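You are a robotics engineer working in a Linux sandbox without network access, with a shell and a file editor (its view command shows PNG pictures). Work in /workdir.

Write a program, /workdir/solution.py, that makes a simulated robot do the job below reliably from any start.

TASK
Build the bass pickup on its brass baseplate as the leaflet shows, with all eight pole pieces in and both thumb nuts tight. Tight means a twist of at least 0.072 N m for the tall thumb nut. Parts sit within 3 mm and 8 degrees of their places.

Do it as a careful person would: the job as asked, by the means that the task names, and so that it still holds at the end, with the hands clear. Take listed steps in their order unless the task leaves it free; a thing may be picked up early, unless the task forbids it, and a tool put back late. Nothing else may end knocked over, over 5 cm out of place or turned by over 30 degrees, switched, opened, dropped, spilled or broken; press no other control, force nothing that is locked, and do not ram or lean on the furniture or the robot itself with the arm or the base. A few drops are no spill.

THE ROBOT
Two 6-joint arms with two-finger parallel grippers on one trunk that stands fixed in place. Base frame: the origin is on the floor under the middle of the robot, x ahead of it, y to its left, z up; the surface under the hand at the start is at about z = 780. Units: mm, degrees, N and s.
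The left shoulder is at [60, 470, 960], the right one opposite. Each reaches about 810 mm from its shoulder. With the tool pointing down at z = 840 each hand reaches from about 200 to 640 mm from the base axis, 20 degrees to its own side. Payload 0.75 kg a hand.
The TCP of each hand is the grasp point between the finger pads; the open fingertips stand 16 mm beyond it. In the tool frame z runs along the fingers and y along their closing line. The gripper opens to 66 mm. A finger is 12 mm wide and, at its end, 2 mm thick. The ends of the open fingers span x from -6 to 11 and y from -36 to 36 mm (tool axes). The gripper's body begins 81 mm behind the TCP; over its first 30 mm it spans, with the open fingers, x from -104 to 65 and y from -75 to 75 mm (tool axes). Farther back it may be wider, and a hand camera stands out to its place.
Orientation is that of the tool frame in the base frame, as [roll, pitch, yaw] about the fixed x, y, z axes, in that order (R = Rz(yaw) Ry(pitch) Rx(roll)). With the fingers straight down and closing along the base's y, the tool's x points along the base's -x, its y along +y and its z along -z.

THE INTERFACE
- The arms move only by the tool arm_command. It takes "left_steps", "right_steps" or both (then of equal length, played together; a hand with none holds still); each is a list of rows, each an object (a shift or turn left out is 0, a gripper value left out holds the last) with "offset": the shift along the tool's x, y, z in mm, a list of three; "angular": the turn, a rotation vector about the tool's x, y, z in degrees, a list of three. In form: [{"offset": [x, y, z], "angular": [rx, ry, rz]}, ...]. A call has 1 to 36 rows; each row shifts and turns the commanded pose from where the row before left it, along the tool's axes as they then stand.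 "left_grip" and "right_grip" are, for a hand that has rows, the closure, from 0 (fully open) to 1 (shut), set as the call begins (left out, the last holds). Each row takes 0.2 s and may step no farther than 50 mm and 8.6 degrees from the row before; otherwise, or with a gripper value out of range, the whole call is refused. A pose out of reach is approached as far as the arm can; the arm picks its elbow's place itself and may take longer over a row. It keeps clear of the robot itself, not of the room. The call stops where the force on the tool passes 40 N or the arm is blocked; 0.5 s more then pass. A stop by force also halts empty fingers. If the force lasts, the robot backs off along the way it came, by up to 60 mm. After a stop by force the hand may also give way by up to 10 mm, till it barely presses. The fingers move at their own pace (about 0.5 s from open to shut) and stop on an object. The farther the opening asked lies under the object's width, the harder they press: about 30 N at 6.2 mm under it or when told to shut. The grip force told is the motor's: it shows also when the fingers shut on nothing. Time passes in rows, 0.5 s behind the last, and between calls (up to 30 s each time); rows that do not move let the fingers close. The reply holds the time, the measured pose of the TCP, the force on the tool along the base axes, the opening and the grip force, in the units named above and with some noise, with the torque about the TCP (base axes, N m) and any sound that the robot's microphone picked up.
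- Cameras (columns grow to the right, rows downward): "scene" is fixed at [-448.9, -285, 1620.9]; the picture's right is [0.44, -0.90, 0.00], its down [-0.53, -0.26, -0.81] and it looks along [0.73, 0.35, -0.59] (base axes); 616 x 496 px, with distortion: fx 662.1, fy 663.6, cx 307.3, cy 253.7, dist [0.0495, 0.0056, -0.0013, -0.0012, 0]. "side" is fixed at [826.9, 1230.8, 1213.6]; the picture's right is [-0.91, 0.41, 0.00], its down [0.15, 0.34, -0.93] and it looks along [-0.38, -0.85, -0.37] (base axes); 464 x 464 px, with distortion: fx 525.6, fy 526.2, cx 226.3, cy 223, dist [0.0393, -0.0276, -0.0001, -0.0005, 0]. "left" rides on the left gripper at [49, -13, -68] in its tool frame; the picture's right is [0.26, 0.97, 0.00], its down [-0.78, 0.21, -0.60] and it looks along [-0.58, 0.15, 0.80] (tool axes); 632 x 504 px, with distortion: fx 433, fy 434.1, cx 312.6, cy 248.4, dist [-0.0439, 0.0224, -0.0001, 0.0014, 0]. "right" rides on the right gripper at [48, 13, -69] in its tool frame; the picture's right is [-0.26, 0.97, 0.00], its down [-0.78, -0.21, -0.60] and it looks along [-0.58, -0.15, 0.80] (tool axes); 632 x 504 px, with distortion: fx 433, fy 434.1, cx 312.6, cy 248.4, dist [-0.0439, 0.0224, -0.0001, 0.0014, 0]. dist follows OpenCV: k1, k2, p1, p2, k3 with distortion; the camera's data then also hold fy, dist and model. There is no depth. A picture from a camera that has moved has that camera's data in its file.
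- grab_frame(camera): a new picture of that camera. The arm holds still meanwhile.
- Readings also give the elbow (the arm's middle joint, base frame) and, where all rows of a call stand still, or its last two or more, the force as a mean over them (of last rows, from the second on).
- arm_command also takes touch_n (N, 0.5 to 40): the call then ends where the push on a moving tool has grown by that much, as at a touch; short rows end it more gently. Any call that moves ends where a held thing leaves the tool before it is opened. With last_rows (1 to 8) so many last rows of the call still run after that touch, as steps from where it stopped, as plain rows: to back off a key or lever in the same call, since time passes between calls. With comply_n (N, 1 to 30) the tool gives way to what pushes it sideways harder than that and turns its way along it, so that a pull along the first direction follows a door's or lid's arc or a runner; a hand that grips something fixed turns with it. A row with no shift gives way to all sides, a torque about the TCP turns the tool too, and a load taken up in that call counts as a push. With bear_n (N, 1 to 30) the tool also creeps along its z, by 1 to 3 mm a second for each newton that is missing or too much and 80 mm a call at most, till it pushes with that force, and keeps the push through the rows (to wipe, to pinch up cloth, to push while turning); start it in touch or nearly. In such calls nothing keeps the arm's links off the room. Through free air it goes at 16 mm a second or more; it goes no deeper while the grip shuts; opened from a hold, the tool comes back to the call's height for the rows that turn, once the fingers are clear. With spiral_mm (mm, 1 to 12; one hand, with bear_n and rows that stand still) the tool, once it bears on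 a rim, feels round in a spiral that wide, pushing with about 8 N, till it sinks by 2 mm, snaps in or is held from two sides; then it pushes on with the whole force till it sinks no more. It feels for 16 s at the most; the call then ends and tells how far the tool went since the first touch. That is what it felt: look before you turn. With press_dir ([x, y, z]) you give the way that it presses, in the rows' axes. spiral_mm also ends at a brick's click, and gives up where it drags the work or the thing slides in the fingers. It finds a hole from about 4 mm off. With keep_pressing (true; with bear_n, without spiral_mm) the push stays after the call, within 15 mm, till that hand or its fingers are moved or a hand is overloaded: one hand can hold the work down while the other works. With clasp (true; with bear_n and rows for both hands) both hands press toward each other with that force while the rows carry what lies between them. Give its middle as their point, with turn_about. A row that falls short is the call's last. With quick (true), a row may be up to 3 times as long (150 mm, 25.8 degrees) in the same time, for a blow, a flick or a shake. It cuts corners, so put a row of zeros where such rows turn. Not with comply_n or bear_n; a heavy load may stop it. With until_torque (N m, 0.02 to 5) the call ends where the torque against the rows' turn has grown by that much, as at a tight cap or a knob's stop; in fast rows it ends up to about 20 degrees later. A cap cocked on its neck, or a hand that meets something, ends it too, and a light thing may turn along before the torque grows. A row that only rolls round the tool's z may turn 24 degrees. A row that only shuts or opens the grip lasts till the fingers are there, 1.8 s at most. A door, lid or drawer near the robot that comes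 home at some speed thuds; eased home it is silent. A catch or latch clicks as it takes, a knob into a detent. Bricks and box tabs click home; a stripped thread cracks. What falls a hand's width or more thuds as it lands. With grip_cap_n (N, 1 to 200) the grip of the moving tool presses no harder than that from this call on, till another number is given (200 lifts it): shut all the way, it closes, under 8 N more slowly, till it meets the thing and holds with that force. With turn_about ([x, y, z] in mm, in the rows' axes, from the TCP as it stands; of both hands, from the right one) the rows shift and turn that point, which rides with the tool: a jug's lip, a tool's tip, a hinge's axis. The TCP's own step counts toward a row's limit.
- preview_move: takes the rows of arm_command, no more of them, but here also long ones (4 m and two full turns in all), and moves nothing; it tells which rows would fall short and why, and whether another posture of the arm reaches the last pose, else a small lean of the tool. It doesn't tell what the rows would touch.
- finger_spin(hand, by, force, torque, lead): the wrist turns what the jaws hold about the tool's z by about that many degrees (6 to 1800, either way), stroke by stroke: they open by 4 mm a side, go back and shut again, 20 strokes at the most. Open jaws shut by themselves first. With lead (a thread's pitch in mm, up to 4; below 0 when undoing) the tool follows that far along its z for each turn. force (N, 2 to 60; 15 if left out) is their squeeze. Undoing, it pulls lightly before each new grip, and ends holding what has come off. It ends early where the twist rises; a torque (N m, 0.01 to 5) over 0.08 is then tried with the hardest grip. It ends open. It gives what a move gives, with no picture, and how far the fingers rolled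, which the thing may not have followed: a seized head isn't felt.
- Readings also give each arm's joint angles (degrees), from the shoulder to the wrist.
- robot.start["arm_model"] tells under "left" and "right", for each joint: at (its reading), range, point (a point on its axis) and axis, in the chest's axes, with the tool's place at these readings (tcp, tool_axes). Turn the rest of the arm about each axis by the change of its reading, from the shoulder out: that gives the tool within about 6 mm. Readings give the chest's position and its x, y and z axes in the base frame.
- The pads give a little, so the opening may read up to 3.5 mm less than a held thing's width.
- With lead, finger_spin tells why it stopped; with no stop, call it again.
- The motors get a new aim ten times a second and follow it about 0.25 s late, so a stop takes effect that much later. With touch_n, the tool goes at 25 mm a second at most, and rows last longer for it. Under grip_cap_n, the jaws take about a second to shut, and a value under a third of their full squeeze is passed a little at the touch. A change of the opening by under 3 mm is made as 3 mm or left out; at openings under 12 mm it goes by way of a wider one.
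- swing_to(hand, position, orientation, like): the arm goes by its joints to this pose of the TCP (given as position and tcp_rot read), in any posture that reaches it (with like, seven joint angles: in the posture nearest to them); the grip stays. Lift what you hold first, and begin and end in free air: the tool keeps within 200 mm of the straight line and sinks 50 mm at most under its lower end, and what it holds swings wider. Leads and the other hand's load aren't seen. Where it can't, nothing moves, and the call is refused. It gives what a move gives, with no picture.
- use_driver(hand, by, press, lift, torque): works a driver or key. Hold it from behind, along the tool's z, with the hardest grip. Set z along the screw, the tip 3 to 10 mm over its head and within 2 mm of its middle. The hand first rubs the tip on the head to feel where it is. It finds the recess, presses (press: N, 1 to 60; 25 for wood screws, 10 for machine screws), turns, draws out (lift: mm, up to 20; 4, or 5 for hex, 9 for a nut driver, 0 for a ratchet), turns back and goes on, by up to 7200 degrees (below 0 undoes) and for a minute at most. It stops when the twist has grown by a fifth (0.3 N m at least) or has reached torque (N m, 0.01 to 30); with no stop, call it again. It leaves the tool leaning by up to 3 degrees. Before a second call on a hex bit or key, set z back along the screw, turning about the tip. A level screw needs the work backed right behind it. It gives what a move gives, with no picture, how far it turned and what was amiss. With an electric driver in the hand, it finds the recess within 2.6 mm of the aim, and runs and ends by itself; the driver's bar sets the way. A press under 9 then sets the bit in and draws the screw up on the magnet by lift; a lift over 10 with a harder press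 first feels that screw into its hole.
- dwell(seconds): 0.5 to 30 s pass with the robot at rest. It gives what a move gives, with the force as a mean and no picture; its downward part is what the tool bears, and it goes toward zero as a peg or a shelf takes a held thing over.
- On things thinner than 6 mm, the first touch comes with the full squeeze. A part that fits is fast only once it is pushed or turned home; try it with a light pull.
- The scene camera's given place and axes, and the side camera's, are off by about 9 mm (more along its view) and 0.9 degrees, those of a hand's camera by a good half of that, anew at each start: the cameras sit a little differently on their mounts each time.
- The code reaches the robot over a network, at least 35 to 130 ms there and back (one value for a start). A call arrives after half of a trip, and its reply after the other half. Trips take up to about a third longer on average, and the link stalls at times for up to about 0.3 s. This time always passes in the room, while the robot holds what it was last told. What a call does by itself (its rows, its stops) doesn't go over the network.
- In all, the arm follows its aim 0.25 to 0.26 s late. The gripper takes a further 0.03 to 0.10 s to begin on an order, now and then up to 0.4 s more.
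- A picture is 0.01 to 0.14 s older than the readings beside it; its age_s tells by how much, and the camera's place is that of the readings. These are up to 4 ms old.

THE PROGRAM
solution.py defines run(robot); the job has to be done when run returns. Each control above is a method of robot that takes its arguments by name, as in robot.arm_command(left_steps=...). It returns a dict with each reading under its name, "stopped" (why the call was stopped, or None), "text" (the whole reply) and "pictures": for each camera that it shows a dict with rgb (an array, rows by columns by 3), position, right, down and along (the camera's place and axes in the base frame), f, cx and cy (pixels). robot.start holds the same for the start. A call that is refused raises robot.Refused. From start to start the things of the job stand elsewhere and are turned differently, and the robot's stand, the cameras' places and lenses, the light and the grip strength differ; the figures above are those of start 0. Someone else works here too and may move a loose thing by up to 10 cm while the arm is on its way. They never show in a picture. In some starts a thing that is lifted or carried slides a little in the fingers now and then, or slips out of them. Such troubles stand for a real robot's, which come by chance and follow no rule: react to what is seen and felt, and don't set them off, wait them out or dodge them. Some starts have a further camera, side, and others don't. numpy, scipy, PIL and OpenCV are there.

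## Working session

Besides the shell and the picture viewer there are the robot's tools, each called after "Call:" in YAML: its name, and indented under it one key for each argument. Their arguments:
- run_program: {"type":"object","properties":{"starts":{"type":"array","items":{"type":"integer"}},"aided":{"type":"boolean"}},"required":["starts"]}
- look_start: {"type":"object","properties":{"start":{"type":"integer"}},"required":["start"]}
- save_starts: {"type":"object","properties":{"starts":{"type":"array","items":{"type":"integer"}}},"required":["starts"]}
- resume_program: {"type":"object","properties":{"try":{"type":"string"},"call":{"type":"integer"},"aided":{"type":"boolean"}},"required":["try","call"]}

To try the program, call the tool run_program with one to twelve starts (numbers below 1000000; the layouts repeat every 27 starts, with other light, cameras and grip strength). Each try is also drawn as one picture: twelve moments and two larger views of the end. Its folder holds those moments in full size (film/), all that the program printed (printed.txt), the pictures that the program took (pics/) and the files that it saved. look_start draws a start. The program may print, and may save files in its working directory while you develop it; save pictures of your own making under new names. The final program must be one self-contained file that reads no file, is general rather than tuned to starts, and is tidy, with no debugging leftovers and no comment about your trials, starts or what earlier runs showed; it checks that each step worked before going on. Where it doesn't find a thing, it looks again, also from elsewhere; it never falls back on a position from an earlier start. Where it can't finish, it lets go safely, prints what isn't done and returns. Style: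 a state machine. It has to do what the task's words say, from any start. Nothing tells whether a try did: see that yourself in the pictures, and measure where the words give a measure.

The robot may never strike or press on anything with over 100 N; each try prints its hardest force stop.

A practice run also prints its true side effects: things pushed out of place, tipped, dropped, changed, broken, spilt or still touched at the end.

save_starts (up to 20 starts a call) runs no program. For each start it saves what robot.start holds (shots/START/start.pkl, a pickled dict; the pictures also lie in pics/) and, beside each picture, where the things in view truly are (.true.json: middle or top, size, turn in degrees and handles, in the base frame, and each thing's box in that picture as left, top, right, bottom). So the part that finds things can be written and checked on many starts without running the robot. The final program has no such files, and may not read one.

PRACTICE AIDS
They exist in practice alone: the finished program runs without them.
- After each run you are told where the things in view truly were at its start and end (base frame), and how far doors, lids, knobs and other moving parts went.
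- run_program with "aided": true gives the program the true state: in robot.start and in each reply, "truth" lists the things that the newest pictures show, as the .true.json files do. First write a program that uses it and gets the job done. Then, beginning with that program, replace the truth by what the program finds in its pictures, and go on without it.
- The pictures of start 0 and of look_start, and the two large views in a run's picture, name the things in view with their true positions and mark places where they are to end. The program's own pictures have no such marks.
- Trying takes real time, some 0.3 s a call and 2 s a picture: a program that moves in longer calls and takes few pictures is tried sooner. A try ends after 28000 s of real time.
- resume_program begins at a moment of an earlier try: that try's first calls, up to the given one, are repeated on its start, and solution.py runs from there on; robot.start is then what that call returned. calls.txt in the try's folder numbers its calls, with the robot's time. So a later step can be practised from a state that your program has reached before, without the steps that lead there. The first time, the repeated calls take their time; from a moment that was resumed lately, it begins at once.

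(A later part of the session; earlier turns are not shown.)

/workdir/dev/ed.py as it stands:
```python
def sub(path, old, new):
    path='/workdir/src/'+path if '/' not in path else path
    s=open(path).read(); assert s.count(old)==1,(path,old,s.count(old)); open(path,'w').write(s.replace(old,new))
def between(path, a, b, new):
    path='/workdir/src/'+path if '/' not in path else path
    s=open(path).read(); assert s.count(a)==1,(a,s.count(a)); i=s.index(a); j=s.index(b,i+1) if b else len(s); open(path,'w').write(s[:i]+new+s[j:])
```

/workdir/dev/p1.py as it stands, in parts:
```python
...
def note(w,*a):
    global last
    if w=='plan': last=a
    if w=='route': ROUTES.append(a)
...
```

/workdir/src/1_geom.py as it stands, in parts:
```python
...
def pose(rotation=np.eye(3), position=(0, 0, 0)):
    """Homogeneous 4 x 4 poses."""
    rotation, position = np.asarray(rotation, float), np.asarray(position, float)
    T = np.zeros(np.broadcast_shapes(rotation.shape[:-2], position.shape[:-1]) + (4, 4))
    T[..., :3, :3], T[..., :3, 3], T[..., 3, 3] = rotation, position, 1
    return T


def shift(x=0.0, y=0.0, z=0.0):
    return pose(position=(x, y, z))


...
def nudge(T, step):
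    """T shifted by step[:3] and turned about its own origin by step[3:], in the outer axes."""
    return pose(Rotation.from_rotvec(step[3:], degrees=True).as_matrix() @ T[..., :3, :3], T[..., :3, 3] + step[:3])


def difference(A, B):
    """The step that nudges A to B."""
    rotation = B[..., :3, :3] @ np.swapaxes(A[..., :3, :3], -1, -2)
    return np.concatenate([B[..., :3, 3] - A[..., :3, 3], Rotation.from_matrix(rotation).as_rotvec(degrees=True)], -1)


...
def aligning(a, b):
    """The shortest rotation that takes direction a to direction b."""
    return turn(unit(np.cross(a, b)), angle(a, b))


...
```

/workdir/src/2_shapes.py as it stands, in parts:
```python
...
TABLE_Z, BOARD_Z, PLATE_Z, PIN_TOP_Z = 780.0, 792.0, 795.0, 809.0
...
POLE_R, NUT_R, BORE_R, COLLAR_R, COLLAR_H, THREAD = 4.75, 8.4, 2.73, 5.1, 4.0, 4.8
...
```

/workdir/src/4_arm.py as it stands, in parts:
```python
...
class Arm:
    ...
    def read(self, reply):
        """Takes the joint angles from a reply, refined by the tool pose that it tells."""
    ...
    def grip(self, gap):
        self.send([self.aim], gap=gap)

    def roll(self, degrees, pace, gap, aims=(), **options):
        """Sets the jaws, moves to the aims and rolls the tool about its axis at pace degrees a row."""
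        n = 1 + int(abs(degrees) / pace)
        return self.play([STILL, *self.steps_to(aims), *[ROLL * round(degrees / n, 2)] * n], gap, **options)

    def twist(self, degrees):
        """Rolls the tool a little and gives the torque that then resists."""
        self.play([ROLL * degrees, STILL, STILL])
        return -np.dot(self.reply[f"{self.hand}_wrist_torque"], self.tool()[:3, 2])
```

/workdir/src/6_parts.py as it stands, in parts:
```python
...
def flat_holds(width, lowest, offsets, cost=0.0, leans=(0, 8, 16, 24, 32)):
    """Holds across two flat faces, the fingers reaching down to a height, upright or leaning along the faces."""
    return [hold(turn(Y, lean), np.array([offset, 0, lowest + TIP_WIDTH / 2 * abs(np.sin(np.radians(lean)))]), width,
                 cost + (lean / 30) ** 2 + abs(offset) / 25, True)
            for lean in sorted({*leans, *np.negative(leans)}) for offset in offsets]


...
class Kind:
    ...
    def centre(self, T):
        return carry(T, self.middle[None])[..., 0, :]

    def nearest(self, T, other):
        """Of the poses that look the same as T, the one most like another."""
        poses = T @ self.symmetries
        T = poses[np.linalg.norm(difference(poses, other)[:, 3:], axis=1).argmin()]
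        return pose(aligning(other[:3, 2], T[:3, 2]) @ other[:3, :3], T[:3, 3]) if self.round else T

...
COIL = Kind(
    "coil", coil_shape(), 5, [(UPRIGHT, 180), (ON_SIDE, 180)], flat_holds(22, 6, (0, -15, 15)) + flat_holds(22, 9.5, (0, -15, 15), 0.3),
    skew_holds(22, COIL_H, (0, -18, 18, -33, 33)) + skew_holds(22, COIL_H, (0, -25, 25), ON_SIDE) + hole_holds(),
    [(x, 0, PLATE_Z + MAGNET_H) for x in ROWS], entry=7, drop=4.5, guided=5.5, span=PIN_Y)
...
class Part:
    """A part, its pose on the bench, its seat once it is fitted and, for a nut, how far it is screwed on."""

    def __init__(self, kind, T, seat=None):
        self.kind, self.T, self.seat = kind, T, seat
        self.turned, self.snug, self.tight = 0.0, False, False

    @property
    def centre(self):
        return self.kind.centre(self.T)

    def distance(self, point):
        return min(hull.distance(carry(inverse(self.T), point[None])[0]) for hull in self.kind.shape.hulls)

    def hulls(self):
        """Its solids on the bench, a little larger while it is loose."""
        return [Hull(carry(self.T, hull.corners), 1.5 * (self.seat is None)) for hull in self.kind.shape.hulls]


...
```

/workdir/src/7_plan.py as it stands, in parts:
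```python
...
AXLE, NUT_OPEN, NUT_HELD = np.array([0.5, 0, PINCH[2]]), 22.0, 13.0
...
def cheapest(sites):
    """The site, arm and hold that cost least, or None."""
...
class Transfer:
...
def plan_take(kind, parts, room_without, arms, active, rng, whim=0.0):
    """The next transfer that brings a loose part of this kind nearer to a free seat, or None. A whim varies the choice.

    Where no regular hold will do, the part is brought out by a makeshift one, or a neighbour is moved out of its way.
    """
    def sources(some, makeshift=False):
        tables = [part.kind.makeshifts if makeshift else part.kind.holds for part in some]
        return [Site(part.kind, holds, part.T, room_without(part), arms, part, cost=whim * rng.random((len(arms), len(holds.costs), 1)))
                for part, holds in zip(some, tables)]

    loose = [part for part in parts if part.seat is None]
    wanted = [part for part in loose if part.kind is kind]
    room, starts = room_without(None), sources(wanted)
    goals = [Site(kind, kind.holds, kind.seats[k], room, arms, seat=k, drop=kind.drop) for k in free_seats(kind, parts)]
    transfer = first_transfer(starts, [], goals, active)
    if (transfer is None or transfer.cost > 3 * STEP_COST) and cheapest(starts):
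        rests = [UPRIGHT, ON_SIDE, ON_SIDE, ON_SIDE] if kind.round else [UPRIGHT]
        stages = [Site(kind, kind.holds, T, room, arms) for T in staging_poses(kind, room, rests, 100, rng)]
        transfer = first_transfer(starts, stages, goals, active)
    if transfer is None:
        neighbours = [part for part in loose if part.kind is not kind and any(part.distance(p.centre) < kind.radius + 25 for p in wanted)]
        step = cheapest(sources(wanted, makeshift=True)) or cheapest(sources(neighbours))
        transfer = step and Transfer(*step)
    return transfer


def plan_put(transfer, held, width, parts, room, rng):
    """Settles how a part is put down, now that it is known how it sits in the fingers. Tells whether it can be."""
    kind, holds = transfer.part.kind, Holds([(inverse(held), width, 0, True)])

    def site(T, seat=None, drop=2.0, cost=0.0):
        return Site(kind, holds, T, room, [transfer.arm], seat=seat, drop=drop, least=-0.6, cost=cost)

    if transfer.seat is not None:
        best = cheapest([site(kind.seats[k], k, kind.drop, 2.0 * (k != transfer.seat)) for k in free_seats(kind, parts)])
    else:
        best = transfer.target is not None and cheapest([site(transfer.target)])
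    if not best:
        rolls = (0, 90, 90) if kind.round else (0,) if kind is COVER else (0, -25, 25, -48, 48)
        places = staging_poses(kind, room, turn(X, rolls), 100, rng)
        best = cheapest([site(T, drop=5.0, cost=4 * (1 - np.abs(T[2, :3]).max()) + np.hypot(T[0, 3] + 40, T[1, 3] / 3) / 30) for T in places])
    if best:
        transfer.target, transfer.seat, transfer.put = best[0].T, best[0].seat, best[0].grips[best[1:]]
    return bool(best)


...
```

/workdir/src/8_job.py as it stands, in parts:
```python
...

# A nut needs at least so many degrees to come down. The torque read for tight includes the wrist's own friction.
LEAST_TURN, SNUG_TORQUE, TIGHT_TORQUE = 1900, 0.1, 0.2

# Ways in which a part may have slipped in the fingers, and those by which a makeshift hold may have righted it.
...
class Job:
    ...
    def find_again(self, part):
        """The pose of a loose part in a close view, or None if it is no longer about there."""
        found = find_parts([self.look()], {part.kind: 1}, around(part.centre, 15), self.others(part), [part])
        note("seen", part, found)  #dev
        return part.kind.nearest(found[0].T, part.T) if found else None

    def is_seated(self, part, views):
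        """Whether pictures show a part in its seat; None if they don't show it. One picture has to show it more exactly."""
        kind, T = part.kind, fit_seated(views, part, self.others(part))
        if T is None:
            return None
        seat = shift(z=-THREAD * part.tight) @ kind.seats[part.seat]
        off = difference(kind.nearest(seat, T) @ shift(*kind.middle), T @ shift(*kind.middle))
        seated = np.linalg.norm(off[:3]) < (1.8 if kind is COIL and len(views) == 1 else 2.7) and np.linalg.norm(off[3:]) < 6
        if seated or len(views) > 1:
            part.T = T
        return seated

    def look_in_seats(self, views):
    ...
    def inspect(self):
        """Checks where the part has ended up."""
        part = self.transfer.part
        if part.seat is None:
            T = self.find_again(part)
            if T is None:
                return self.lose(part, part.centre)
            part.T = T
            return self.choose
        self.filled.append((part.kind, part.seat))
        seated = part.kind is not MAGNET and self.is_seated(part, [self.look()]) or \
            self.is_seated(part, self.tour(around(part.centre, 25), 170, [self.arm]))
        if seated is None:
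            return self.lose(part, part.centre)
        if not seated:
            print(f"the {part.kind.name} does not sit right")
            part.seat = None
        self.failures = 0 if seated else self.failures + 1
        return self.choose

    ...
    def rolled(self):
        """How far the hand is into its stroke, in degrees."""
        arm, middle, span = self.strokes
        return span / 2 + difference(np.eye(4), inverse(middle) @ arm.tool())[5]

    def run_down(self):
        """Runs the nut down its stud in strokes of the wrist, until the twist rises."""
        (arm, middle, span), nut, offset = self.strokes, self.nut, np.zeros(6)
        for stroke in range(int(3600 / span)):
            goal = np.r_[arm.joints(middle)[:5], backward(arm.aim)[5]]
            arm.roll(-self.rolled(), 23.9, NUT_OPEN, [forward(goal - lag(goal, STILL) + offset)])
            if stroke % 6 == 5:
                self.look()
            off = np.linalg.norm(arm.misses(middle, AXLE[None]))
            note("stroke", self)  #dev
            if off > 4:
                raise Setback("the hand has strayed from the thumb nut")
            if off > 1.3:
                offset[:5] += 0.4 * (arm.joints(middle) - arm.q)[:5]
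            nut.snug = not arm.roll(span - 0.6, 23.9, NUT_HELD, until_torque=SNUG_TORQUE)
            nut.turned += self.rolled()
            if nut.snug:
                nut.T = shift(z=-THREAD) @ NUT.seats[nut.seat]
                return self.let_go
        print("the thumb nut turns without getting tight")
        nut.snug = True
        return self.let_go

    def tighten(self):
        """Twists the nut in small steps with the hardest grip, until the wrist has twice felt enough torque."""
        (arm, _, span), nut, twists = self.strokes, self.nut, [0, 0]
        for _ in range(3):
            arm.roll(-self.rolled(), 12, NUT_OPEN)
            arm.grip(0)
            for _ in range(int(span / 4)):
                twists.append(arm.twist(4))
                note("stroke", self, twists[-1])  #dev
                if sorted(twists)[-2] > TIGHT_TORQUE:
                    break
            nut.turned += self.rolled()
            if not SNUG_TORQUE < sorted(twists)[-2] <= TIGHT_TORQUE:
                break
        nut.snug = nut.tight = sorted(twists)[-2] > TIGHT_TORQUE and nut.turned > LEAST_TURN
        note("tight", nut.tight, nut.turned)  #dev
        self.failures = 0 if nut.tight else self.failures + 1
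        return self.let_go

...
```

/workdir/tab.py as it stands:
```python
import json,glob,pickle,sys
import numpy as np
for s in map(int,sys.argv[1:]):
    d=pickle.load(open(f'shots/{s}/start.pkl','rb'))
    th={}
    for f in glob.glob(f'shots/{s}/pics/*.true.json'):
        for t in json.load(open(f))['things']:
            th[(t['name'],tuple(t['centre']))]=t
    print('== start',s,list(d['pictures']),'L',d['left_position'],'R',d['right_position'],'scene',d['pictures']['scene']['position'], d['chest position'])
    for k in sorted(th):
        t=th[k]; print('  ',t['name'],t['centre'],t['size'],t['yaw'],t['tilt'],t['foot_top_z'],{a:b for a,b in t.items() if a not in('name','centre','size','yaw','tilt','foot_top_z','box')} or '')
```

```bash
cd /workdir; ls runs | tail -20; ls runs/016* ; for d in runs/016*/ ; do echo $d; done; cat dev/f.sh; sed -n 1,200p dev/dbg.py
```

```text
013_start3
013_start4
013_start5
013_start7
014_start0
014_start11
014_start5
014_start7
015_start1
015_start17
015_start19
015_start20
016_start19
016_start24
016_start3
016_start8
017_start3
017_start30
017_start5
017_start8
runs/016_start19:
calls.txt
film
film.png
log.pkl
log.txt
pics
printed.txt
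solution.py

runs/016_start24:
calls.txt
film
film.png
log.pkl
log.txt
pics
printed.txt
solution.py

runs/016_start3:
calls.txt
film
film.png
log.pkl
log.txt
pics
printed.txt
solution.py

runs/016_start8:
calls.txt
film
film.png
log.pkl
log.txt
pics
printed.txt
solution.py
runs/016_start19/
runs/016_start24/
runs/016_start3/
runs/016_start8/
#!/bin/bash
grep -v " view \| move pace\|== \(choose\|take\|carry\|release\|inspect\|insert\)\|plan 1\|-> \(left\|right\) joints allow[^|]*$" $1 | sed 's/left joints allow[^|]*|//; s/right joints allow[^|]*|//; s/array//g; s/  */ /g; s/the commanded pose is now the measured one//; s/, .\(left\|right\)_grip.: [0-9.]*//; s/arm_command//' | cut -c1-${2:-200}

# ---- dev overlay
import pickle, time, traceback, base64, zlib, io
np.set_printoptions(suppress=True, linewidth=220, precision=2)
LOG, TEXT, CALLS, T0, NOW = [], [], [0], time.time(), [0.0]
STARTS = {(384.5, 402.7, 1034.2): 0, (378.2, 174.0, 998.7): 1, (350.3, 408.3, 1103.3): 2, (335.7, 108.7, 998.5): 3, (364.7, 328.1, 1092.6): 4, (324.1, 264.6, 1128.6): 5, (322.2, 144.9, 1061.2): 6, (353.6, 363.4, 1064.6): 7, (273.5, 93.0, 1068.0): 8, (340.4, 92.3, 998.2): 9, (369.9, 193.3, 1027.2): 10, (369.8, 192.9, 998.6): 11, (325.0, 262.9, 1124.5): 12, (322.1, 145.0, 1037.5): 13, (345.3, 360.6, 1105.2): 14, (332.9, 346.5, 1104.3): 15, (260.5, 126.4, 1096.5): 16, (333.5, 115.8, 1024.0): 17, (316.3, 371.0, 1071.1): 18, (328.1, 131.0, 1047.3): 19, (308.6, 324.4, 1125.9): 20, (325.8, 135.7, 998.8): 21, (270.8, 101.2, 1075.1): 22, (332.8, 118.7, 1038.8): 23, (276.9, 84.1, 1080.5): 24, (395.6, 290.2, 1080.4): 25, (340.4, 241.7, 1067.8): 26, (367.2, 464.7, 1025.6): 27, (262.8, 120.3, 1071.3): 28, (360.5, 420.3, 1045.3): 29, (343.3, 79.2, 997.9): 30, (334.5, 250.0, 1079.1): 31, (413.6, 329.3, 1035.9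): 32, (322.1, 144.5, 998.6): 33, (384.5, 372.3, 1073.9): 34, (339.6, 94.4, 997.6): 35, (326.0, 135.6, 998.8): 36, (322.0, 145.2, 998.8): 37, (324.7, 138.5, 998.5): 38, (414.2, 355.7, 1077.4): 39}
def which(robot): return min(STARTS.items(), key=lambda kv: np.linalg.norm(np.array(kv[0]) - robot.start["left_position"]))[1]
class Counted:
    def __init__(self, robot): self._r, self.start, self.Refused = robot, robot.start, robot.Refused
    def __getattr__(self, name):
        def call(**kw):
            r = getattr(self._r, name)(**kw); CALLS[0] += 1; NOW[0] = r.get("time_s", NOW[0])
            if r.get("truth") and name == "grab_frame": LOG.append(("truth", CALLS[0], r["truth"]))
            if name not in ("arm_command", "grab_frame", "swing_to") or r.get("stopped") or "sound" in r.get("text", "") or set(kw) & {"bear_n", "until_torque", "touch_n"}:
                say(name, {k: v for k, v in kw.items() if "steps" not in k}, "->", " | ".join(l for l in r["text"].splitlines() if not l.startswith(("left_", "right_", "chest", "time_s", "truth")))[:500])
            return r
        return call
def say(*a):
    TEXT.append(f"[{CALLS[0]}] {NOW[0]:.0f}s " + " ".join(map(str, a)))
def slim(view):
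    return dict(call=view.call, hand=view.arm.hand, T=view.T, mount=view.mount, q=view.q, gap=view.gap, focal=view.focal, centre=view.centre, lens=view.lens)
def force(arm):
    r, h = arm.reply, arm.hand
    return f"F{np.array(r[h + '_wrist_force'])} gap {arm.gap} g {r[h + '_grip_force']}"
def truths(job, name, near=None):
    t = next((t[2] for t in LOG[::-1] if t[0] == "truth"), [])
    c = [(np.array(x["centre"]) - job.origin, x["yaw"], x["tilt"]) for x in t if name in x["name"]]
    return min(c, key=lambda c: np.linalg.norm(c[0] - near), default=None) if near is not None else c
def note(what, *a):
    if what == "view":
        v = a[0]; v.call, v.gap = CALLS[0], v.arm.gap
        LOG.append(("view", CALLS[0], slim(v)))
        say(f"view {v.arm.hand} ok={a[1]} share={getattr(v,'share',-1):.2f} trim={difference(v.arm.cameras(v.q, v.arm.errors), v.T)}")
    elif what == "state":
        job, state = a; name, t = state.__name__, job.transfer; JOB[:] = [job]
        say("==", name, *((t.part.kind.name, t.part.centre, t.arm.hand, "seat", t.seat, "makeshift" * t.makeshift, "lean %.0f" % angle(t.take.tool[:3, 2], -Z), "open %.1f/%.1f" % (t.take.width, t.take.opening), "cpu %.0f" % time.process_time()) if name == "approach" else ()))
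        if name == "approach": LOG.append(("parts", CALLS[0], [(p.kind.name, p.T, p.seat) for p in job.parts], t.take.tool))
        HOOK(job, name)
    elif what == "sent":
        arm = a[0]; LOG.append(("sent", CALLS[0], arm.hand, arm.aim, arm.q, arm.tool(), arm.gap, arm.reply[arm.hand + "_wrist_force"]))
    elif what == "move":
        arm, q, ways, pace = a; say(f"  move pace {pace} miss {difference(arm.tool(), arm.tool(q))}")
    elif what == "home":
        arm, T, way, points, lead, off = a; say("home", arm.misses(T, points).mean(0), difference(arm.tool(), T)[3:], "lead", lead - way, "off %.2f" % off)
    elif what == "keep":
        LOG.append((a[0], CALLS[0]) + a[1:])
    elif what == "stock":
        job = a[0]; say("stock", {k.name: n for k, n in job.missing().items() if n}); LOG.append(("stock", CALLS[0], [(p.kind.name, p.T, p.seat) for p in job.parts]))
    elif what == "held":
        name, before, fit, hand, arm = a; LOG.append(("held", CALLS[0], name, before, inverse(hand) @ fit.T))
        say("held", name, difference(shift(*PINCH), inverse(hand) @ fit.T @ inverse(before) @ shift(*PINCH)), f"{fit.share:.2f}/{fit.seen}", force(arm))
    elif what == "seen":
        part, found = a; LOG.append(("seen", CALLS[0], part.kind.name, part.T, found[0].T if found else part.T))
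        say("seen", part.kind.name, part.centre, *((found[0].centre - part.centre, "%.0f deg" % np.linalg.norm(difference(part.T, part.kind.nearest(found[0].T, part.T))[3:]), f"{found[0].fit.share:.2f}/{found[0].fit.seen}") if found else ("NONE",)))
    elif what == "seated":
        part, best, first = a; LOG.append(("seen", CALLS[0], part.kind.name, part.T, best.T))
        say("seated", part.kind.name, part.seat, difference(part.T, best.T), f"{best.share:.2f}/{best.seen} first {first.share:.2f}", "truth", truths(JOB[0], part.kind.name.split()[-1], part.centre))
    elif what == "put":
        t = a[0]; say("put seat", t.seat, t.target[:3, 3], "up", t.target[2, :3], "lean %.0f open %.1f drop %.1f" % (angle(t.put.tool[:3, 2], -Z), t.put.opening, t.put.drop))
    elif what == "stroke":
        job = a[0]; arm, middle, span = job.strokes
        say("stroke %.0f" % job.rolled(), "total %.0f" % job.nut.turned, arm.misses(middle @ pose(turn(Z, job.rolled() - span / 2)), AXLE[None])[0], force(arm), *["twist %.2f" % t for t in a[1:]], *(["truth", truths(job, "nut", job.nut.centre)] if LOG[-1][0] == "view" else []))
    elif what == "miss":
        say(a[0], a[1], force(a[2]))
    elif what in ("candidate", "states"):
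        pass
    else:
        say(what, *a)
JOB = []
def HOOK(job, name): pass
_print = print
def print(*a):
    say("PRINT", *a); _print(f"[{CALLS[0]}]", *a)
def run(robot):
    try:
        experiment(Counted(robot))
    except Exception:
        _print(traceback.format_exc()[-900:]); say(traceback.format_exc())
    pickle.dump(LOG, open("log.pkl", "wb")); open("log.txt", "w").write("\n".join(TEXT) + "\n")
    _print("calls", CALLS[0], "t %.0f" % NOW[0], "cpu %.0f" % time.process_time(), "wall %.0f" % (time.time() - T0))
```

```bash
cd /workdir; for r in 014_start5 014_start11 015_start1 015_start17 015_start20 016_start19 016_start24 016_start8; do echo "== $r"; grep -E "twist|tight " runs/$r/log.txt | sed -E 's/.*stroke ([-0-9]+) total ([0-9]+).* gap ([0-9.]+) g ([0-9.]+) twist ([-0-9.]+).*/\1:\5(\3,\4)/; s/.*(tight .*)/\1\n/' | tr '\n' ' ' | sed 's/tight/\n   tight/g' ; echo; done | cut -c1-900; grep -h "g [0-9]" runs/016_start3/log.txt | grep held | head -3
```

```text
== 014_start5

== 014_start11

== 015_start1
4:0.10(17.8,32.5) 8:0.13(17.5,33.0) 12:0.09(17.2,33.6) 16:0.00(17.0,32.9) 20:-0.00(16.5,32.9) 24:-0.01(16.2,33.0) 28:0.03(16.0,32.5) 31:0.09(16.0,32.8) 35:0.10(16.0,33.1) 4:0.05(17.2,32.8) 8:0.15(17.0,33.1) 12:0.16(17.0,32.4) 16:0.07(17.2,33.4) 20:0.12(17.2,32.8) 24:0.08(17.2,32.9) 28:0.09(17.0,33.1) 33:0.05(17.0,33.2) 37:-0.01(16.5,32.6) 4:0.07(16.2,32.8) 7:0.11(16.2,32.9) 11:0.14(16.2,33.2) 15:0.14(16.2,33.0) 19:0.22(16.5,32.9) 23:0.10(16.5,32.5) 27:0.21(16.5,33.3) 
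   tight True 2279.782258270523  3:0.19(16.8,32.9) 7:0.14(16.5,33.2) 11:0.07(16.2,32.5) 15:0.12(16.0,33.5) 18:0.17(15.8,32.9) 21:0.28(15.8,32.9) 25:0.35(16.0,33.3) 
   tight True 2227.5764894889353  
== 015_start17
3:0.12(16.8,32.9) 7:0.10(16.8,32.7) 11:0.12(16.8,32.6) 15:0.11(16.8,33.1) 19:0.09(16.8,33.0) 24:-0.00(16.6,33.3) 28:-0.01(16.4,33.1) 32:0.02(16.0,32.8) 35:0.05(15.8,32.7) 39:0.15(15.8,33.0) 43:0.24(16.0,33.4) 47:0.15(16.0,33.6) 4:0.13(15.8,32.8) 8:0.17(15.8,33.8) 12:0.21(15.8,33.5) 
   tight True 2331.5209886895236  3:0.09(16.6,32.8) 7:0.06(16.4,32.8) 11:0.03(16.0,32.4) 15:0.10(16.0,32.8) 18:0.19(16.0,32.5) 22:0.22(16.0,32.8) 26:0.33(16.0,32.5) 
   tight True 2313.3135262823234  
== 015_start20
2:0.22(16.0,32.0) 6:0.20(16.3,32.4) 
   tight True 2194.64108406602  3:0.13(16.7,32.5) 7:0.15(16.7,31.9) 11:0.22(16.7,31.9) 14:0.23(16.7,31.6) 
   tight True 2223.880338740699  
== 016_start19
4:0.07(16.6,33.3) 8:0.06(16.6,32.9) 12:0.02(16.6,33.0) 16:-0.02(16.3,33.0) 20:-0.05(15.9,33.3) 24:0.01(15.9,33.0) 27:0.14(15.9,33.2) 31:0.16(15.9,33.0) 35:0.16(15.9,32.9) 39:0.14(15.9,33.1) 43:0.21(15.9,33.4) 47:0.18(15.9,33.0) 4:0.18(15.9,33.2) 8:0.17(15.9,33.1) 12:0.18(15.9,33.0) 16:0.16(15.9,33.3) 20:0.22(16.3,32.4) 
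   tight True 2271.7256545386954  1:0.27(16.3,32.4) 5:0.33(16.3,33.3) 
   tight True 2197.577681710197  
== 016_start24
4:0.07(15.8,32.9) 7:0.13(15.8,33.0) 11:0.16(15.8,33.6) 15:0.15(15.8,32.9) 19:0.13(15.8,32.7) 23:0.14(15.8,33.0) 27:0.15(15.8,32.4) 31:0.14(15.8,32.3) 35:0.22(15.8,32.5) 39:0.23(16.0,32.6) 
   tight True 2313.08692982304  3:0.10(16.0,33.3) 6:0.20(15.8,33.0) 10:0.25(16.0,33.5) 13:0.33(16.0,32.7) 
   tight True 2132.44175318682  
== 016_start8
4:0.04(16.7,32.7) 7:0.10(16.7,32.9) 12:0.07(16.5,33.2) 16:0.02(16.3,33.2) 20:-0.03(15.8,33.2) 23:0.11(15.8,32.7) 27:0.15(15.8,33.7) 31:0.13(15.8,33.2) 35:0.18(15.8,32.9) 39:0.14(15.8,32.8) 43:0.18(15.8,32.8) 47:0.19(16.1,33.3) 4:0.11(15.8,33.0) 8:0.15(16.1,33.3) 12:0.17(16.1,33.6) 16:0.17(16.1,32.8) 20:0.17(16.3,32.9) 24:0.17(16.5,33.4) 28:0.15(16.5,32.8) 33:0.10(16.7,33.0) 37:0.09(16.7,33.3) 41:0.07(16.7,32.5) 45:0.10(16.7,32.6) 49:-0.04(16.5,32.9) 4:-0.04(16.5,33.3) 8:-0.05(16.3,32.8) 12:-0.04(15.8,32.7) 16:0.05(15.8,33.4) 19:0.12(15.8,33.0) 22:0.20(15.8,33.0) 27:0.18(16.1,33.2) 31:0.15(16.3,33.5) 35:0.14(16.3,33.0) 39:0.18(16.5,32.5) 43:0.17(16.5,32.7) 47:0.13(16.7,32.7) 
   tight False 2352.486453121393  3:0.16(16.7,32.2) 7:0.11(16.7,32.8) 12:0.07(16.7,32.8) 16:0.07(16.7,33.7) 20:0.06(16.5,32.5) 24:-0.01(16.3,32.8) 28:0.05(15.8,32.7) 31:0.16(15.8,33.1) 35:0.22(15.8,33.1) 39:0.18(16.1,33.2) 43:0.24(16.1,32.7) 
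   tight True 2499.0210635587214  2:0.22(16.5,33.1) 6:0.24(16.5,33.1) 
   tight True 2269.1068715649517  
[45] 98s held magnet [-0.16 -0.04  0.2  -0.89 -0.44  0.4 ] 0.76/79 F[ 1.9  3.5 -5.6] gap 10.8 g 24.2
[47] 102s held magnet [-0.17  0.09  0.27 -0.37 -0.19 -0.29] 0.79/80 F[ 9.5  9.5 -3. ] gap 10.8 g 23.8
[74] 136s held magnet [-0.36 -0.16  0.64 -0.09 -0.15 -0.14] 0.78/80 F[ 2.5  5.9 -6.1] gap 10.8 g 23.9
```

```bash
cd /workdir; cat runs/016_start8/printed.txt | tail -30
```

```text
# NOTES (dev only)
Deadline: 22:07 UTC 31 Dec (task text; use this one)
[782] The pickup is built and both thumb nuts are tight.
calls 782 t 1092 cpu 123 wall 3140
```

```bash
cd /workdir; cat > /tmp/e1.py <<'EOF'
exec(open('dev/ed.py').read())
sub('8_job.py', '''        seat = shift(z=-THREAD * part.tight) @ kind.seats[part.seat]
        off = difference(kind.nearest(seat, T) @ shift(*kind.middle), T @ shift(*kind.middle))
        seated = np.linalg.norm(off[:3]) < (1.8 if kind is COIL and len(views) == 1 else 2.7) and np.linalg.norm(off[3:]) < 6
        if seated or len(views) > 1:
            part.T = T
        return seated
''', '''        seat = kind.nearest(shift(z=-THREAD * part.tight) @ kind.seats[part.seat], T)
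        off = difference(seat @ shift(*kind.middle), T @ shift(*kind.middle))
        seated = np.linalg.norm(off[:3]) < (1.8 if kind is COIL and len(views) == 1 else 2.7) and np.linalg.norm(off[3:]) < 6
        if seated or len(views) > 1:
            part.T = nudge(seat, off * [1, 1, 0, 0, 0, 1]) if seated else T
        return seated
''')
sub('8_job.py', '''# A nut needs at least so many degrees to come down. The torque read for tight includes the wrist's own friction.
LEAST_TURN, SNUG_TORQUE, TIGHT_TORQUE = 1900, 0.1, 0.2
''', '''# A nut needs at least so many degrees to come down. The torques read for tight allow for the wrist's own friction.
LEAST_TURN, SNUG_TORQUE, TIGHT_TORQUE, AMPLE_TORQUE = 1900, 0.1, 0.11, 0.165
''')
between('8_job.py', '    def tighten(self):', '        note("tight"', '''    def tighten(self):
        """Twists the nut in small steps with the hardest grip, until the torque is ample or the fingers keep slipping."""
        (arm, _, span), nut, torque = self.strokes, self.nut, 0
        for _ in range(3):
            arm.roll(-self.rolled(), 12, NUT_OPEN)
            arm.grip(0)
            twists = []
            while len(twists) < span // 4 and torque < AMPLE_TORQUE:
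                twists.append(arm.twist(4))
                torque = max(torque, sum(twists[-3:]) / 3)
                note("stroke", self, twists[-1])  #dev
            nut.turned += self.rolled()
            if not TIGHT_TORQUE / 2 < torque < AMPLE_TORQUE:
                break
        nut.snug = nut.tight = torque > TIGHT_TORQUE and nut.turned > LEAST_TURN
''')
sub('8_job.py', 'note("tight", nut.tight, nut.turned)', 'note("tight", nut.tight, round(nut.turned), "%.3f" % torque)')
sub('8_job.py', 'arm.roll(span - 0.6, 23.9, NUT_HELD, until_torque=SNUG_TORQUE)', 'arm.roll(span - 0.6, 23.9, NUT_HELD - 2 * (nut.turned > LEAST_TURN), until_torque=SNUG_TORQUE)')
sub('8_job.py', '''        if part.seat is None:
            T = self.find_again(part)
''', '''        if part.seat is None:
            part.moves += 1
            self.failures += part.moves > 3
            if not part.kind.round:
                part.T = pose(aligning(part.T[:3, 2], Z) @ part.T[:3, :3], np.r_[part.T[:2, 3], BOARD_Z])
            T = self.find_again(part)
''')
sub('6_parts.py', '''    """A part, its pose on the bench, its seat once it is fitted and, for a nut, how far it is screwed on."""

    def __init__(self, kind, T, seat=None):
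        self.kind, self.T, self.seat = kind, T, seat
''', '''    """A part, its pose, its seat once it is fitted, how often it was set down and, for a nut, how far it is screwed on."""

    def __init__(self, kind, T, seat=None):
        self.kind, self.T, self.seat, self.moves = kind, T, seat, 0
''')
sub('6_parts.py', 'flat_holds(22, 9.5, (0, -15, 15), 0.3)', 'flat_holds(22, 10.3, (0, -15, 15), 0.3)')
sub('7_plan.py', 'site(kind.seats[k], k, kind.drop, 2.0', 'site(kind.seats[k], k, 1.15 * kind.drop, 2.0')
sub('7_plan.py', 'cost=4 * (1 - np.abs(T[2, :3]).max())', 'cost=25 * (1 - np.abs(T[2, :3]).max())')
sub('7_plan.py', '''    Where no regular hold will do, the part is brought out by a makeshift one, or a neighbour is moved out of its way.
''', '''    Where no regular hold will do, the part is brought out by a makeshift one, or what lies near it or near its seat is moved away.
''')
sub('7_plan.py', '''        neighbours = [part for part in loose if part.kind is not kind and any(part.distance(p.centre) < kind.radius + 25 for p in wanted)]
        step = cheapest(sources(wanted, makeshift=True)) or cheapest(sources(neighbours))
''', '''        open_seat = cheapest(goals)
        spots = [part.centre for part in wanted] if open_seat else [kind.centre(goal.T) for goal in goals]
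        neighbours = [part for part in loose if any(0 < np.linalg.norm(part.centre - spot) and part.distance(spot) < kind.radius + 25 for spot in spots)]
        step = open_seat and cheapest(sources(wanted, makeshift=True)) or cheapest(sources(neighbours))
''')
EOF
python /tmp/e1.py; grep -n "def nudge" -A8 src/1_geom.py; grep -n "def difference" -A8 src/1_geom.py;  grep -n "def aligning" -A8 src/1_geom.py; cat dev/p1.py; cat dev/c5.py
```

```text
55:def nudge(T, step):
56-    """T shifted by step[:3] and turned about its own origin by step[3:], in the outer axes."""
57-    return pose(Rotation.from_rotvec(step[3:], degrees=True).as_matrix() @ T[..., :3, :3], T[..., :3, 3] + step[:3])
58-
59-
60-def difference(A, B):
61-    """The step that nudges A to B."""
62-    rotation = B[..., :3, :3] @ np.swapaxes(A[..., :3, :3], -1, -2)
63-    return np.concatenate([B[..., :3, 3] - A[..., :3, 3], Rotation.from_matrix(rotation).as_rotvec(degrees=True)], -1)
60:def difference(A, B):
61-    """The step that nudges A to B."""
62-    rotation = B[..., :3, :3] @ np.swapaxes(A[..., :3, :3], -1, -2)
63-    return np.concatenate([B[..., :3, 3] - A[..., :3, 3], Rotation.from_matrix(rotation).as_rotvec(degrees=True)], -1)
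64-
65-
66-def unit(v):
67-    return v / (np.linalg.norm(v, axis=-1, keepdims=True) + 1e-12)
68-
74:def aligning(a, b):
75-    """The shortest rotation that takes direction a to direction b."""
76-    return turn(unit(np.cross(a, b)), angle(a, b))
77-
78-
79-def planar(T):
80-    """The share of a small motion that lies in the plane of the bench."""
81-    return nudge(np.eye(4), difference(np.eye(4), T @ shift(z=800)) * [1, 1, 0, 0, 0, 1])
82-
exec(open('dev/load.py').read())
KN={'bar magnet':MAGNET,'pickup coil':COIL,'pole piece':POLE,'pickup cover':COVER,'tall thumb nut':NUT}
def truth_parts(O,th):
    P=[]
    for t in th:
        k=KN.get(t['name'])
        if not k: continue
        c=np.array(t['centre'])-O; tilt=t['tilt']
        if k.round: rest=UPRIGHT if tilt<30 else ON_HEAD if tilt>150 else ON_SIDE
        else: rest=UPRIGHT if tilt<60 else ON_SIDE
        z=798 if k is MAGNET else BOARD_Z if inside(BOARD,c) else TABLE_Z
        P.append(Part(k,k.resting(rest,np.array([[c[0],c[1],t['yaw'],z]]))[0]))
    return P
class R0: pass
def note(w,*a):
    global last
    if w=='plan': last=a
    if w=='route': ROUTES.append(a)
ROUTES=[]
def go(room,arm,q,cloud,rng,out):
    t=time.process_time()
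    try: room.route(arm,q,cloud,rng)
    except Setback: out.append('NOWAY'); ROUTES.append((9,0,0,0))
    t=time.process_time()-t
    if ROUTES[-1][0]!=0.2 or t>1: out.append('(route %s %.1fs)'%(ROUTES[-1],t))
    arm.q=q
if __name__=='__main__':
  for s in map(int,sys.argv[1:]):
    O,th=things(s); r=R0(); r.start=pickle.load(open(f'shots/{s}/start.pkl','rb')); parts=truth_parts(O,th)
    arms=[Arm(r,h,O) for h in('left','right')]; plat=box(-700,195-O[0],-900,900,700,840); active=arms[1]
    def room_without(x): return Room(FURNITURE.hulls+BENCH.hulls+[plat]+[h for p in parts if p is not x for h in p.hulls()])
    out=[]; t0=time.process_time(); rng=np.random.default_rng(1)
    for k in ORDER:
        n=0
        while any(p.kind is k and p.seat is None for p in parts) and n<24:
            t=plan_take(k,parts,room_without,arms,active,rng); n+=1
            if t is None: out.append('FAIL:%s%s'%(k.name,[(p.centre.round(),p.T[:3,2].round(1)) for p in parts if p.kind is k and p.seat is None])); break
            mk=t.target is None; h=inverse(t.part.T)@t.take.tool; seat=t.seat
            if not plan_put(t,inverse(h),t.take.width,parts,room_without(t.part),rng): out.append('NOPUT:'+k.name); break
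            if t.arm is not active or n==1 and k is MAGNET: t.arm.q=backward(pose(DOWN,(210,0,150)))
            go(room_without(None),t.arm,t.arm.joints(t.take.tool@shift(z=-HOVER)),hand_balls(t.take.opening),rng,out)
            t.arm.q=t.arm.joints(shift(z=HOVER)@t.take.tool)
            go(room_without(t.part),t.arm,t.arm.joints(shift(z=HOVER)@t.put.tool),np.vstack([hand_balls(t.take.width),moved(inverse(h),t.part.kind.balls)]),rng,out)
            t.arm.q=t.arm.joints(t.put.tool@shift(z=-HOVER))
            active=t.arm; t.part.T,t.part.seat=t.target,t.seat
            if not k.round and t.target[2,2]<.99: t.part.T=k.resting(UPRIGHT,np.array([[*k.centre(t.target)[:2],np.degrees(np.arctan2(t.target[1,0],t.target[0,0])),BOARD_Z]]))[0]
            txt='%s%s%s%d/%d'%(k.name[0] if k is not COVER else 'V',t.arm.hand[0].upper(),'*' if mk else '~' if t.seat is None else '',angle(t.take.tool[:3,2],-Z).round(),angle(t.put.tool[:3,2],-Z).round())+('!' if t.take.opening-t.take.width<5 else '')+('?' if seat!=t.seat else '')
            if mk: txt+='(w%.0f tip%.0f at%s)'%(t.take.width,np.degrees(np.arcsin(h[2,1])),carry(h,PINCH[None])[0].round())
            if mk or t.seat is None or k is MAGNET or '?' in txt: out.append(txt)
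    for p in parts:
        if p.kind is NUT and p.seat is not None:
            for p.snug in (False,True):
                st=plan_strokes(p,room_without(p),arms,active); out.append('S:'+('%s/l%.0f/s%.0f/z%.0f'%(st[0].hand[0],angle(st[1][:3,2],-Z),st[2],carry(st[1],PINCH[None])[0,2]-800) if st else 'FAIL'))
    print(s,'%.0fs'%(time.process_time()-t0),*out,flush=True)
__name__='x'
exec(open('dev/p1.py').read())
KIND={k.name:k for k in ORDER}
run='016_start3'; s=3
O,th=things(s); r=R0(); r.start=pickle.load(open(f'shots/{s}/start.pkl','rb'))
e=[e for e in getlog(run) if e[0]=='parts' and e[1]==226][0]
parts=[Part(KIND[n],T,seat) for n,T,seat in e[2]]
arms=[Arm(r,h,O) for h in('left','right')]; plat=box(-700,195-O[0],-900,900,700,840)
def room_without(x): return Room(FURNITURE.hulls+BENCH.hulls+[plat]+[h for p in parts if p is not x for h in p.hulls()])
for nominal in (0,1):
    if nominal:
        for p in parts:
            if p.seat is not None: p.T=p.kind.seats[p.seat]
    g=Site(COIL,COIL.holds,COIL.seats[1],room_without(None),arms,seat=1,drop=COIL.drop)
    for a in (0,1):
        for h in range(len(COIL.holds.costs)):
            if np.isfinite(g.costs[a,h]):
                c=g.costs[a,h]; g.check(a,h); gr=g.grips[a,h]
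                if gr: print(nominal,a,h,'strain %.1f'%c,'cost %.1f drop %.1f open %.1f lean %.0f'%(gr.cost,gr.drop,gr.opening,angle(gr.tool[:3,2],-Z)),carry(COIL.holds.poses[h],PINCH[None])[0].round(1))
    print(np.isfinite(g.strains.min(2)).sum(1))
```

```bash
cd /workdir; cat > /tmp/e2.py <<'EOF'
exec(open('dev/ed.py').read())
between('7_plan.py', '        neighbours = [part for part in loose if any(0 <', '        transfer = step and', '''        near = [part for part in loose if any(part.distance(spot) < kind.radius + 25 for spot in spots)]
        step = open_seat and cheapest(sources(wanted, True)) or cheapest(sources(near)) or cheapest(sources(near, True))
''')
EOF
python /tmp/e2.py; sed -n '/^def plan_take/,/^def plan_put/p' src/7_plan.py; export OPENBLAS_NUM_THREADS=1; (timeout 280 python -u dev/p1.py 3 26 2 > /tmp/pa.txt 2>&1 &  timeout 280 python -u dev/p1.py 6 10 9 > /tmp/pb.txt 2>&1; wait); cat /tmp/pa.txt /tmp/pb.txt
```

```text
def plan_take(kind, parts, room_without, arms, active, rng, whim=0.0):
    """The next transfer that brings a loose part of this kind nearer to a free seat, or None. A whim varies the choice.

    Where no regular hold will do, the part is brought out by a makeshift one, or what lies near it or near its seat is moved away.
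    """
    def sources(some, makeshift=False):
        tables = [part.kind.makeshifts if makeshift else part.kind.holds for part in some]
        return [Site(part.kind, holds, part.T, room_without(part), arms, part, cost=whim * rng.random((len(arms), len(holds.costs), 1)))
                for part, holds in zip(some, tables)]

    loose = [part for part in parts if part.seat is None]
    wanted = [part for part in loose if part.kind is kind]
    room, starts = room_without(None), sources(wanted)
    goals = [Site(kind, kind.holds, kind.seats[k], room, arms, seat=k, drop=kind.drop) for k in free_seats(kind, parts)]
    transfer = first_transfer(starts, [], goals, active)
    if (transfer is None or transfer.cost > 3 * STEP_COST) and cheapest(starts):
        rests = [UPRIGHT, ON_SIDE, ON_SIDE, ON_SIDE] if kind.round else [UPRIGHT]
        stages = [Site(kind, kind.holds, T, room, arms) for T in staging_poses(kind, room, rests, 100, rng)]
        transfer = first_transfer(starts, stages, goals, active)
    if transfer is None:
        open_seat = cheapest(goals)
        spots = [part.centre for part in wanted] if open_seat else [kind.centre(goal.T) for goal in goals]
        near = [part for part in loose if any(part.distance(spot) < kind.radius + 25 for spot in spots)]
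        step = open_seat and cheapest(sources(wanted, True)) or cheapest(sources(near)) or cheapest(sources(near, True))
        transfer = step and Transfer(*step)
    return transfer


def plan_put(transfer, held, width, parts, room, rng):
3 83s mR24/24 mR24/24 cL*20/20!(w24 tip16 at[-18.  -0.   6.]) pR*27/25(w10 tip0 at[0. 0. 5.]) pR~0/0 tR~21/21 S:r/l0/s108/z16 S:r/l0/s36/z10 S:l/l6/s114/z15 S:l/l6/s48/z9
26 54s mL0/0 mL0/0 FAIL:coil[(array([102., 141., 793.]), array([0.5, 0. , 0.9]))] pR~20/20 VR~28/32 tL~10/0 S:l/l3/s72/z16 S:l/l0/s36/z10 S:l/l0/s108/z16 S:l/l0/s36/z10
2 64s mL0/0 mL0/0 VR*29/29(w55 tip-16 at[ 0. -0. 13.]) tR~35/56 S:l/l0/s90/z16 S:l/l0/s36/z10 S:l/l0/s108/z16 S:l/l0/s36/z10
6 69s mR24/24 mR24/24 cL~16/16 VR*29/24(w52 tip0 at[-38.   0.  18.]) tR~0/0 S:l/l6/s114/z15 S:l/l6/s48/z9 S:r/l0/s108/z16 S:r/l0/s36/z10
10 50s mL0/0 mL8/8 pR*25/25(w10 tip0 at[-0.  0. 16.]) VR~32/32 S:l/l0/s108/z16 S:l/l0/s36/z10 S:l/l9/s66/z16 S:r/l15/s48/z9
9 32s mL24/24 mL24/24 cL~0/0 tR~10/0 tL*25/15(w22 tip-90 at[ 4. -1. 11.]) tL~21/18 S:r/l0/s108/z16 S:r/l3/s36/z9 S:l/l6/s108/z15 S:l/l6/s48/z9
```

```bash
cd /workdir; python tab.py 26 | cut -c1-200; ls shots/26 shots/26/pics; sed -n 1,60p src/5_room.py
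```

```text
== start 26 ['scene', 'right', 'left', 'side'] L [340.4, 241.7, 1067.8] R [352.1, -8.7, 996.7] scene [-321.7   79.  1253. ] [0.1, 0.1, 959.9]
   bar magnet [380.0, 315.0, 801.0] [74.0, 12.0, 7.0] -90.0 0 [798.0, 805.0] 
   bar magnet [425.0, 315.0, 801.0] [74.0, 12.0, 7.0] -90.0 0 [798.0, 805.0] 
   pickup coil [493.0, 263.0, 798.0] [92.0, 22.0, 13.0] -162.0 0 [792.0, 805.0] 
   pickup coil [582.0, 271.0, 786.0] [92.0, 22.0, 13.0] 88.0 0 [780.0, 793.0] 
   pickup cover [577.0, -101.0, 803.0] [146.0, 52.0, 24.0] 42.0 11 [778.0, 828.0] 
   pickup work board [460.0, 130.0, 789.0] [540.0, 220.0, 18.0] -90.0 0 [780.0, 798.0] 
   pole piece [340.0, 82.0, 790.0] [10.0, 10.0, 20.0] 151.0 0 [780.0, 800.0] 
   pole piece [341.0, -62.0, 790.0] [10.0, 10.0, 20.0] 5.0 0 [780.0, 800.0] 
   pole piece [382.0, 198.0, 802.0] [10.0, 10.0, 20.0] -33.0 0 [792.0, 812.0] 
   pole piece [394.0, -148.0, 790.0] [10.0, 10.0, 20.0] 64.0 0 [780.0, 800.0] 
   pole piece [412.0, 22.0, 802.0] [10.0, 10.0, 20.0] -25.0 0 [792.0, 812.0] 
   pole piece [418.0, 248.0, 802.0] [10.0, 10.0, 20.0] 89.0 0 [792.0, 812.0] 
   pole piece [520.0, 1.0, 802.0] [10.0, 10.0, 20.0] 94.0 0 [792.0, 812.0] 
   pole piece [529.0, 117.0, 802.0] [10.0, 10.0, 20.0] -6.0 0 [792.0, 812.0] 
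   tall thumb nut [332.0, 374.0, 788.0] [18.0, 18.0, 22.0] -174.0 90 [777.0, 800.0] 
   tall thumb nut [467.0, 19.0, 801.0] [18.0, 18.0, 22.0] -60.0 90 [792.0, 810.0] 
shots/26:
pics
start.pkl

shots/26/pics:
000_left.json
000_left.png
000_left.true.json
000_right.json
000_right.png
000_right.true.json
000_scene.json
000_scene.png
000_scene.true.json
000_side.json
000_side.png
000_side.true.json

# ---------------------------------------------------------------- keeping clear

def box(x0, x1, y0, y1, z0, z1):
    return Hull([(x, y, z) for x in (x0, x1) for y in (y0, y1) for z in (z0, z1)])


def wedge(side, y0, y1):
    return Hull([(x, y, z) for x, z in side for y in (y0, y1)])


# The furniture round the bench: table, flight case, guitar, leaflet and its stand, valves, plug.
FURNITURE = Shape(1.0)
FURNITURE.hulls = [
    box(-180, 700, -900, 900, 700, TABLE_Z), box(127.5, 700, -149, 900, 700, 877.5), box(165, 700, -75, 900, 700, 938),
    wedge([(-142, 780), (-12, 1055), (62, 1055), (-100, 780)], 299, 800), wedge([(-100, 780), (40, 1020), (90, 780)], 360, 800),
    box(125, 180, -400, -345, 700, 872), box(136, 220, -275, -220, 700, 795)]
ZONE = (-168.0, 124.0, -304.0, 298.0)
SAFE = 24.0


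def skin(corners, pitch):
    """Points over the faces of a solid with eight corners, listed like those of a box."""
    c = np.reshape(corners, (2, 2, 2, 3)).astype(float)
    ticks = [np.linspace(0, 1, 2 + int(np.linalg.norm(np.diff(c, axis=k), axis=-1).max() / pitch)) for k in range(3)]
    points = np.einsum("ia,jb,kc,abcd->ijkd", *[np.c_[1 - t, t] for t in ticks], c)
    outer = np.ones(points.shape[:3], bool)
    outer[1:-1, 1:-1, 1:-1] = False
    return points[outer]


def balls(points, radius):
    return np.c_[points, np.full(len(points), float(radius))]


def finger_balls():
    """One finger as balls (centre and radius), closer together near its tip."""
    tip, root = FINGER[:4] + np.outer([0, 1.3, 0, 1.3], Y), FINGER[4:]
    return np.vstack([balls(skin([tip + a * (root - tip), tip + b * (root - tip)], pitch), radius)
                      for a, b, pitch, radius in ((0, 0.1, 2.2, 0.3), (0.14, 0.3, 3.5, 0.5), (0.4, 1, 10, 3))] +
                     [balls(skin(KNUCKLE, 20), 4)])


FINGER_BALLS = finger_balls()
BODY_BALLS = np.vstack([balls(skin(box(*extent).corners, pitch), radius) for extent, pitch, radius in (
    ((-23, 23, -75, 75, -120, -81), 14, 3), ((-104, -40, -23, 23, -140, -97), 14, 3),
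    ((23, 64, -24, 24, -90, -59), 14, 3), ((-24, 24, -32, 32, -200, -120), 24, 6))])


def hand_balls(gap):
    finger = FINGER_BALLS + [0, gap / 2, 0, 0]
    return np.vstack([finger, finger * [1, -1, 1, 1], BODY_BALLS])


HAND_CORNERS = hand_balls(10)[ConvexHull(hand_balls(10)[:, :3]).vertices, :3]


def moved(T, cloud):
    return np.concatenate([carry(T, cloud[:, :3]), np.broadcast_to(cloud[:, 3:], T.shape[:-2] + (len(cloud), 1))], -1).reshape(-1, 4)
```

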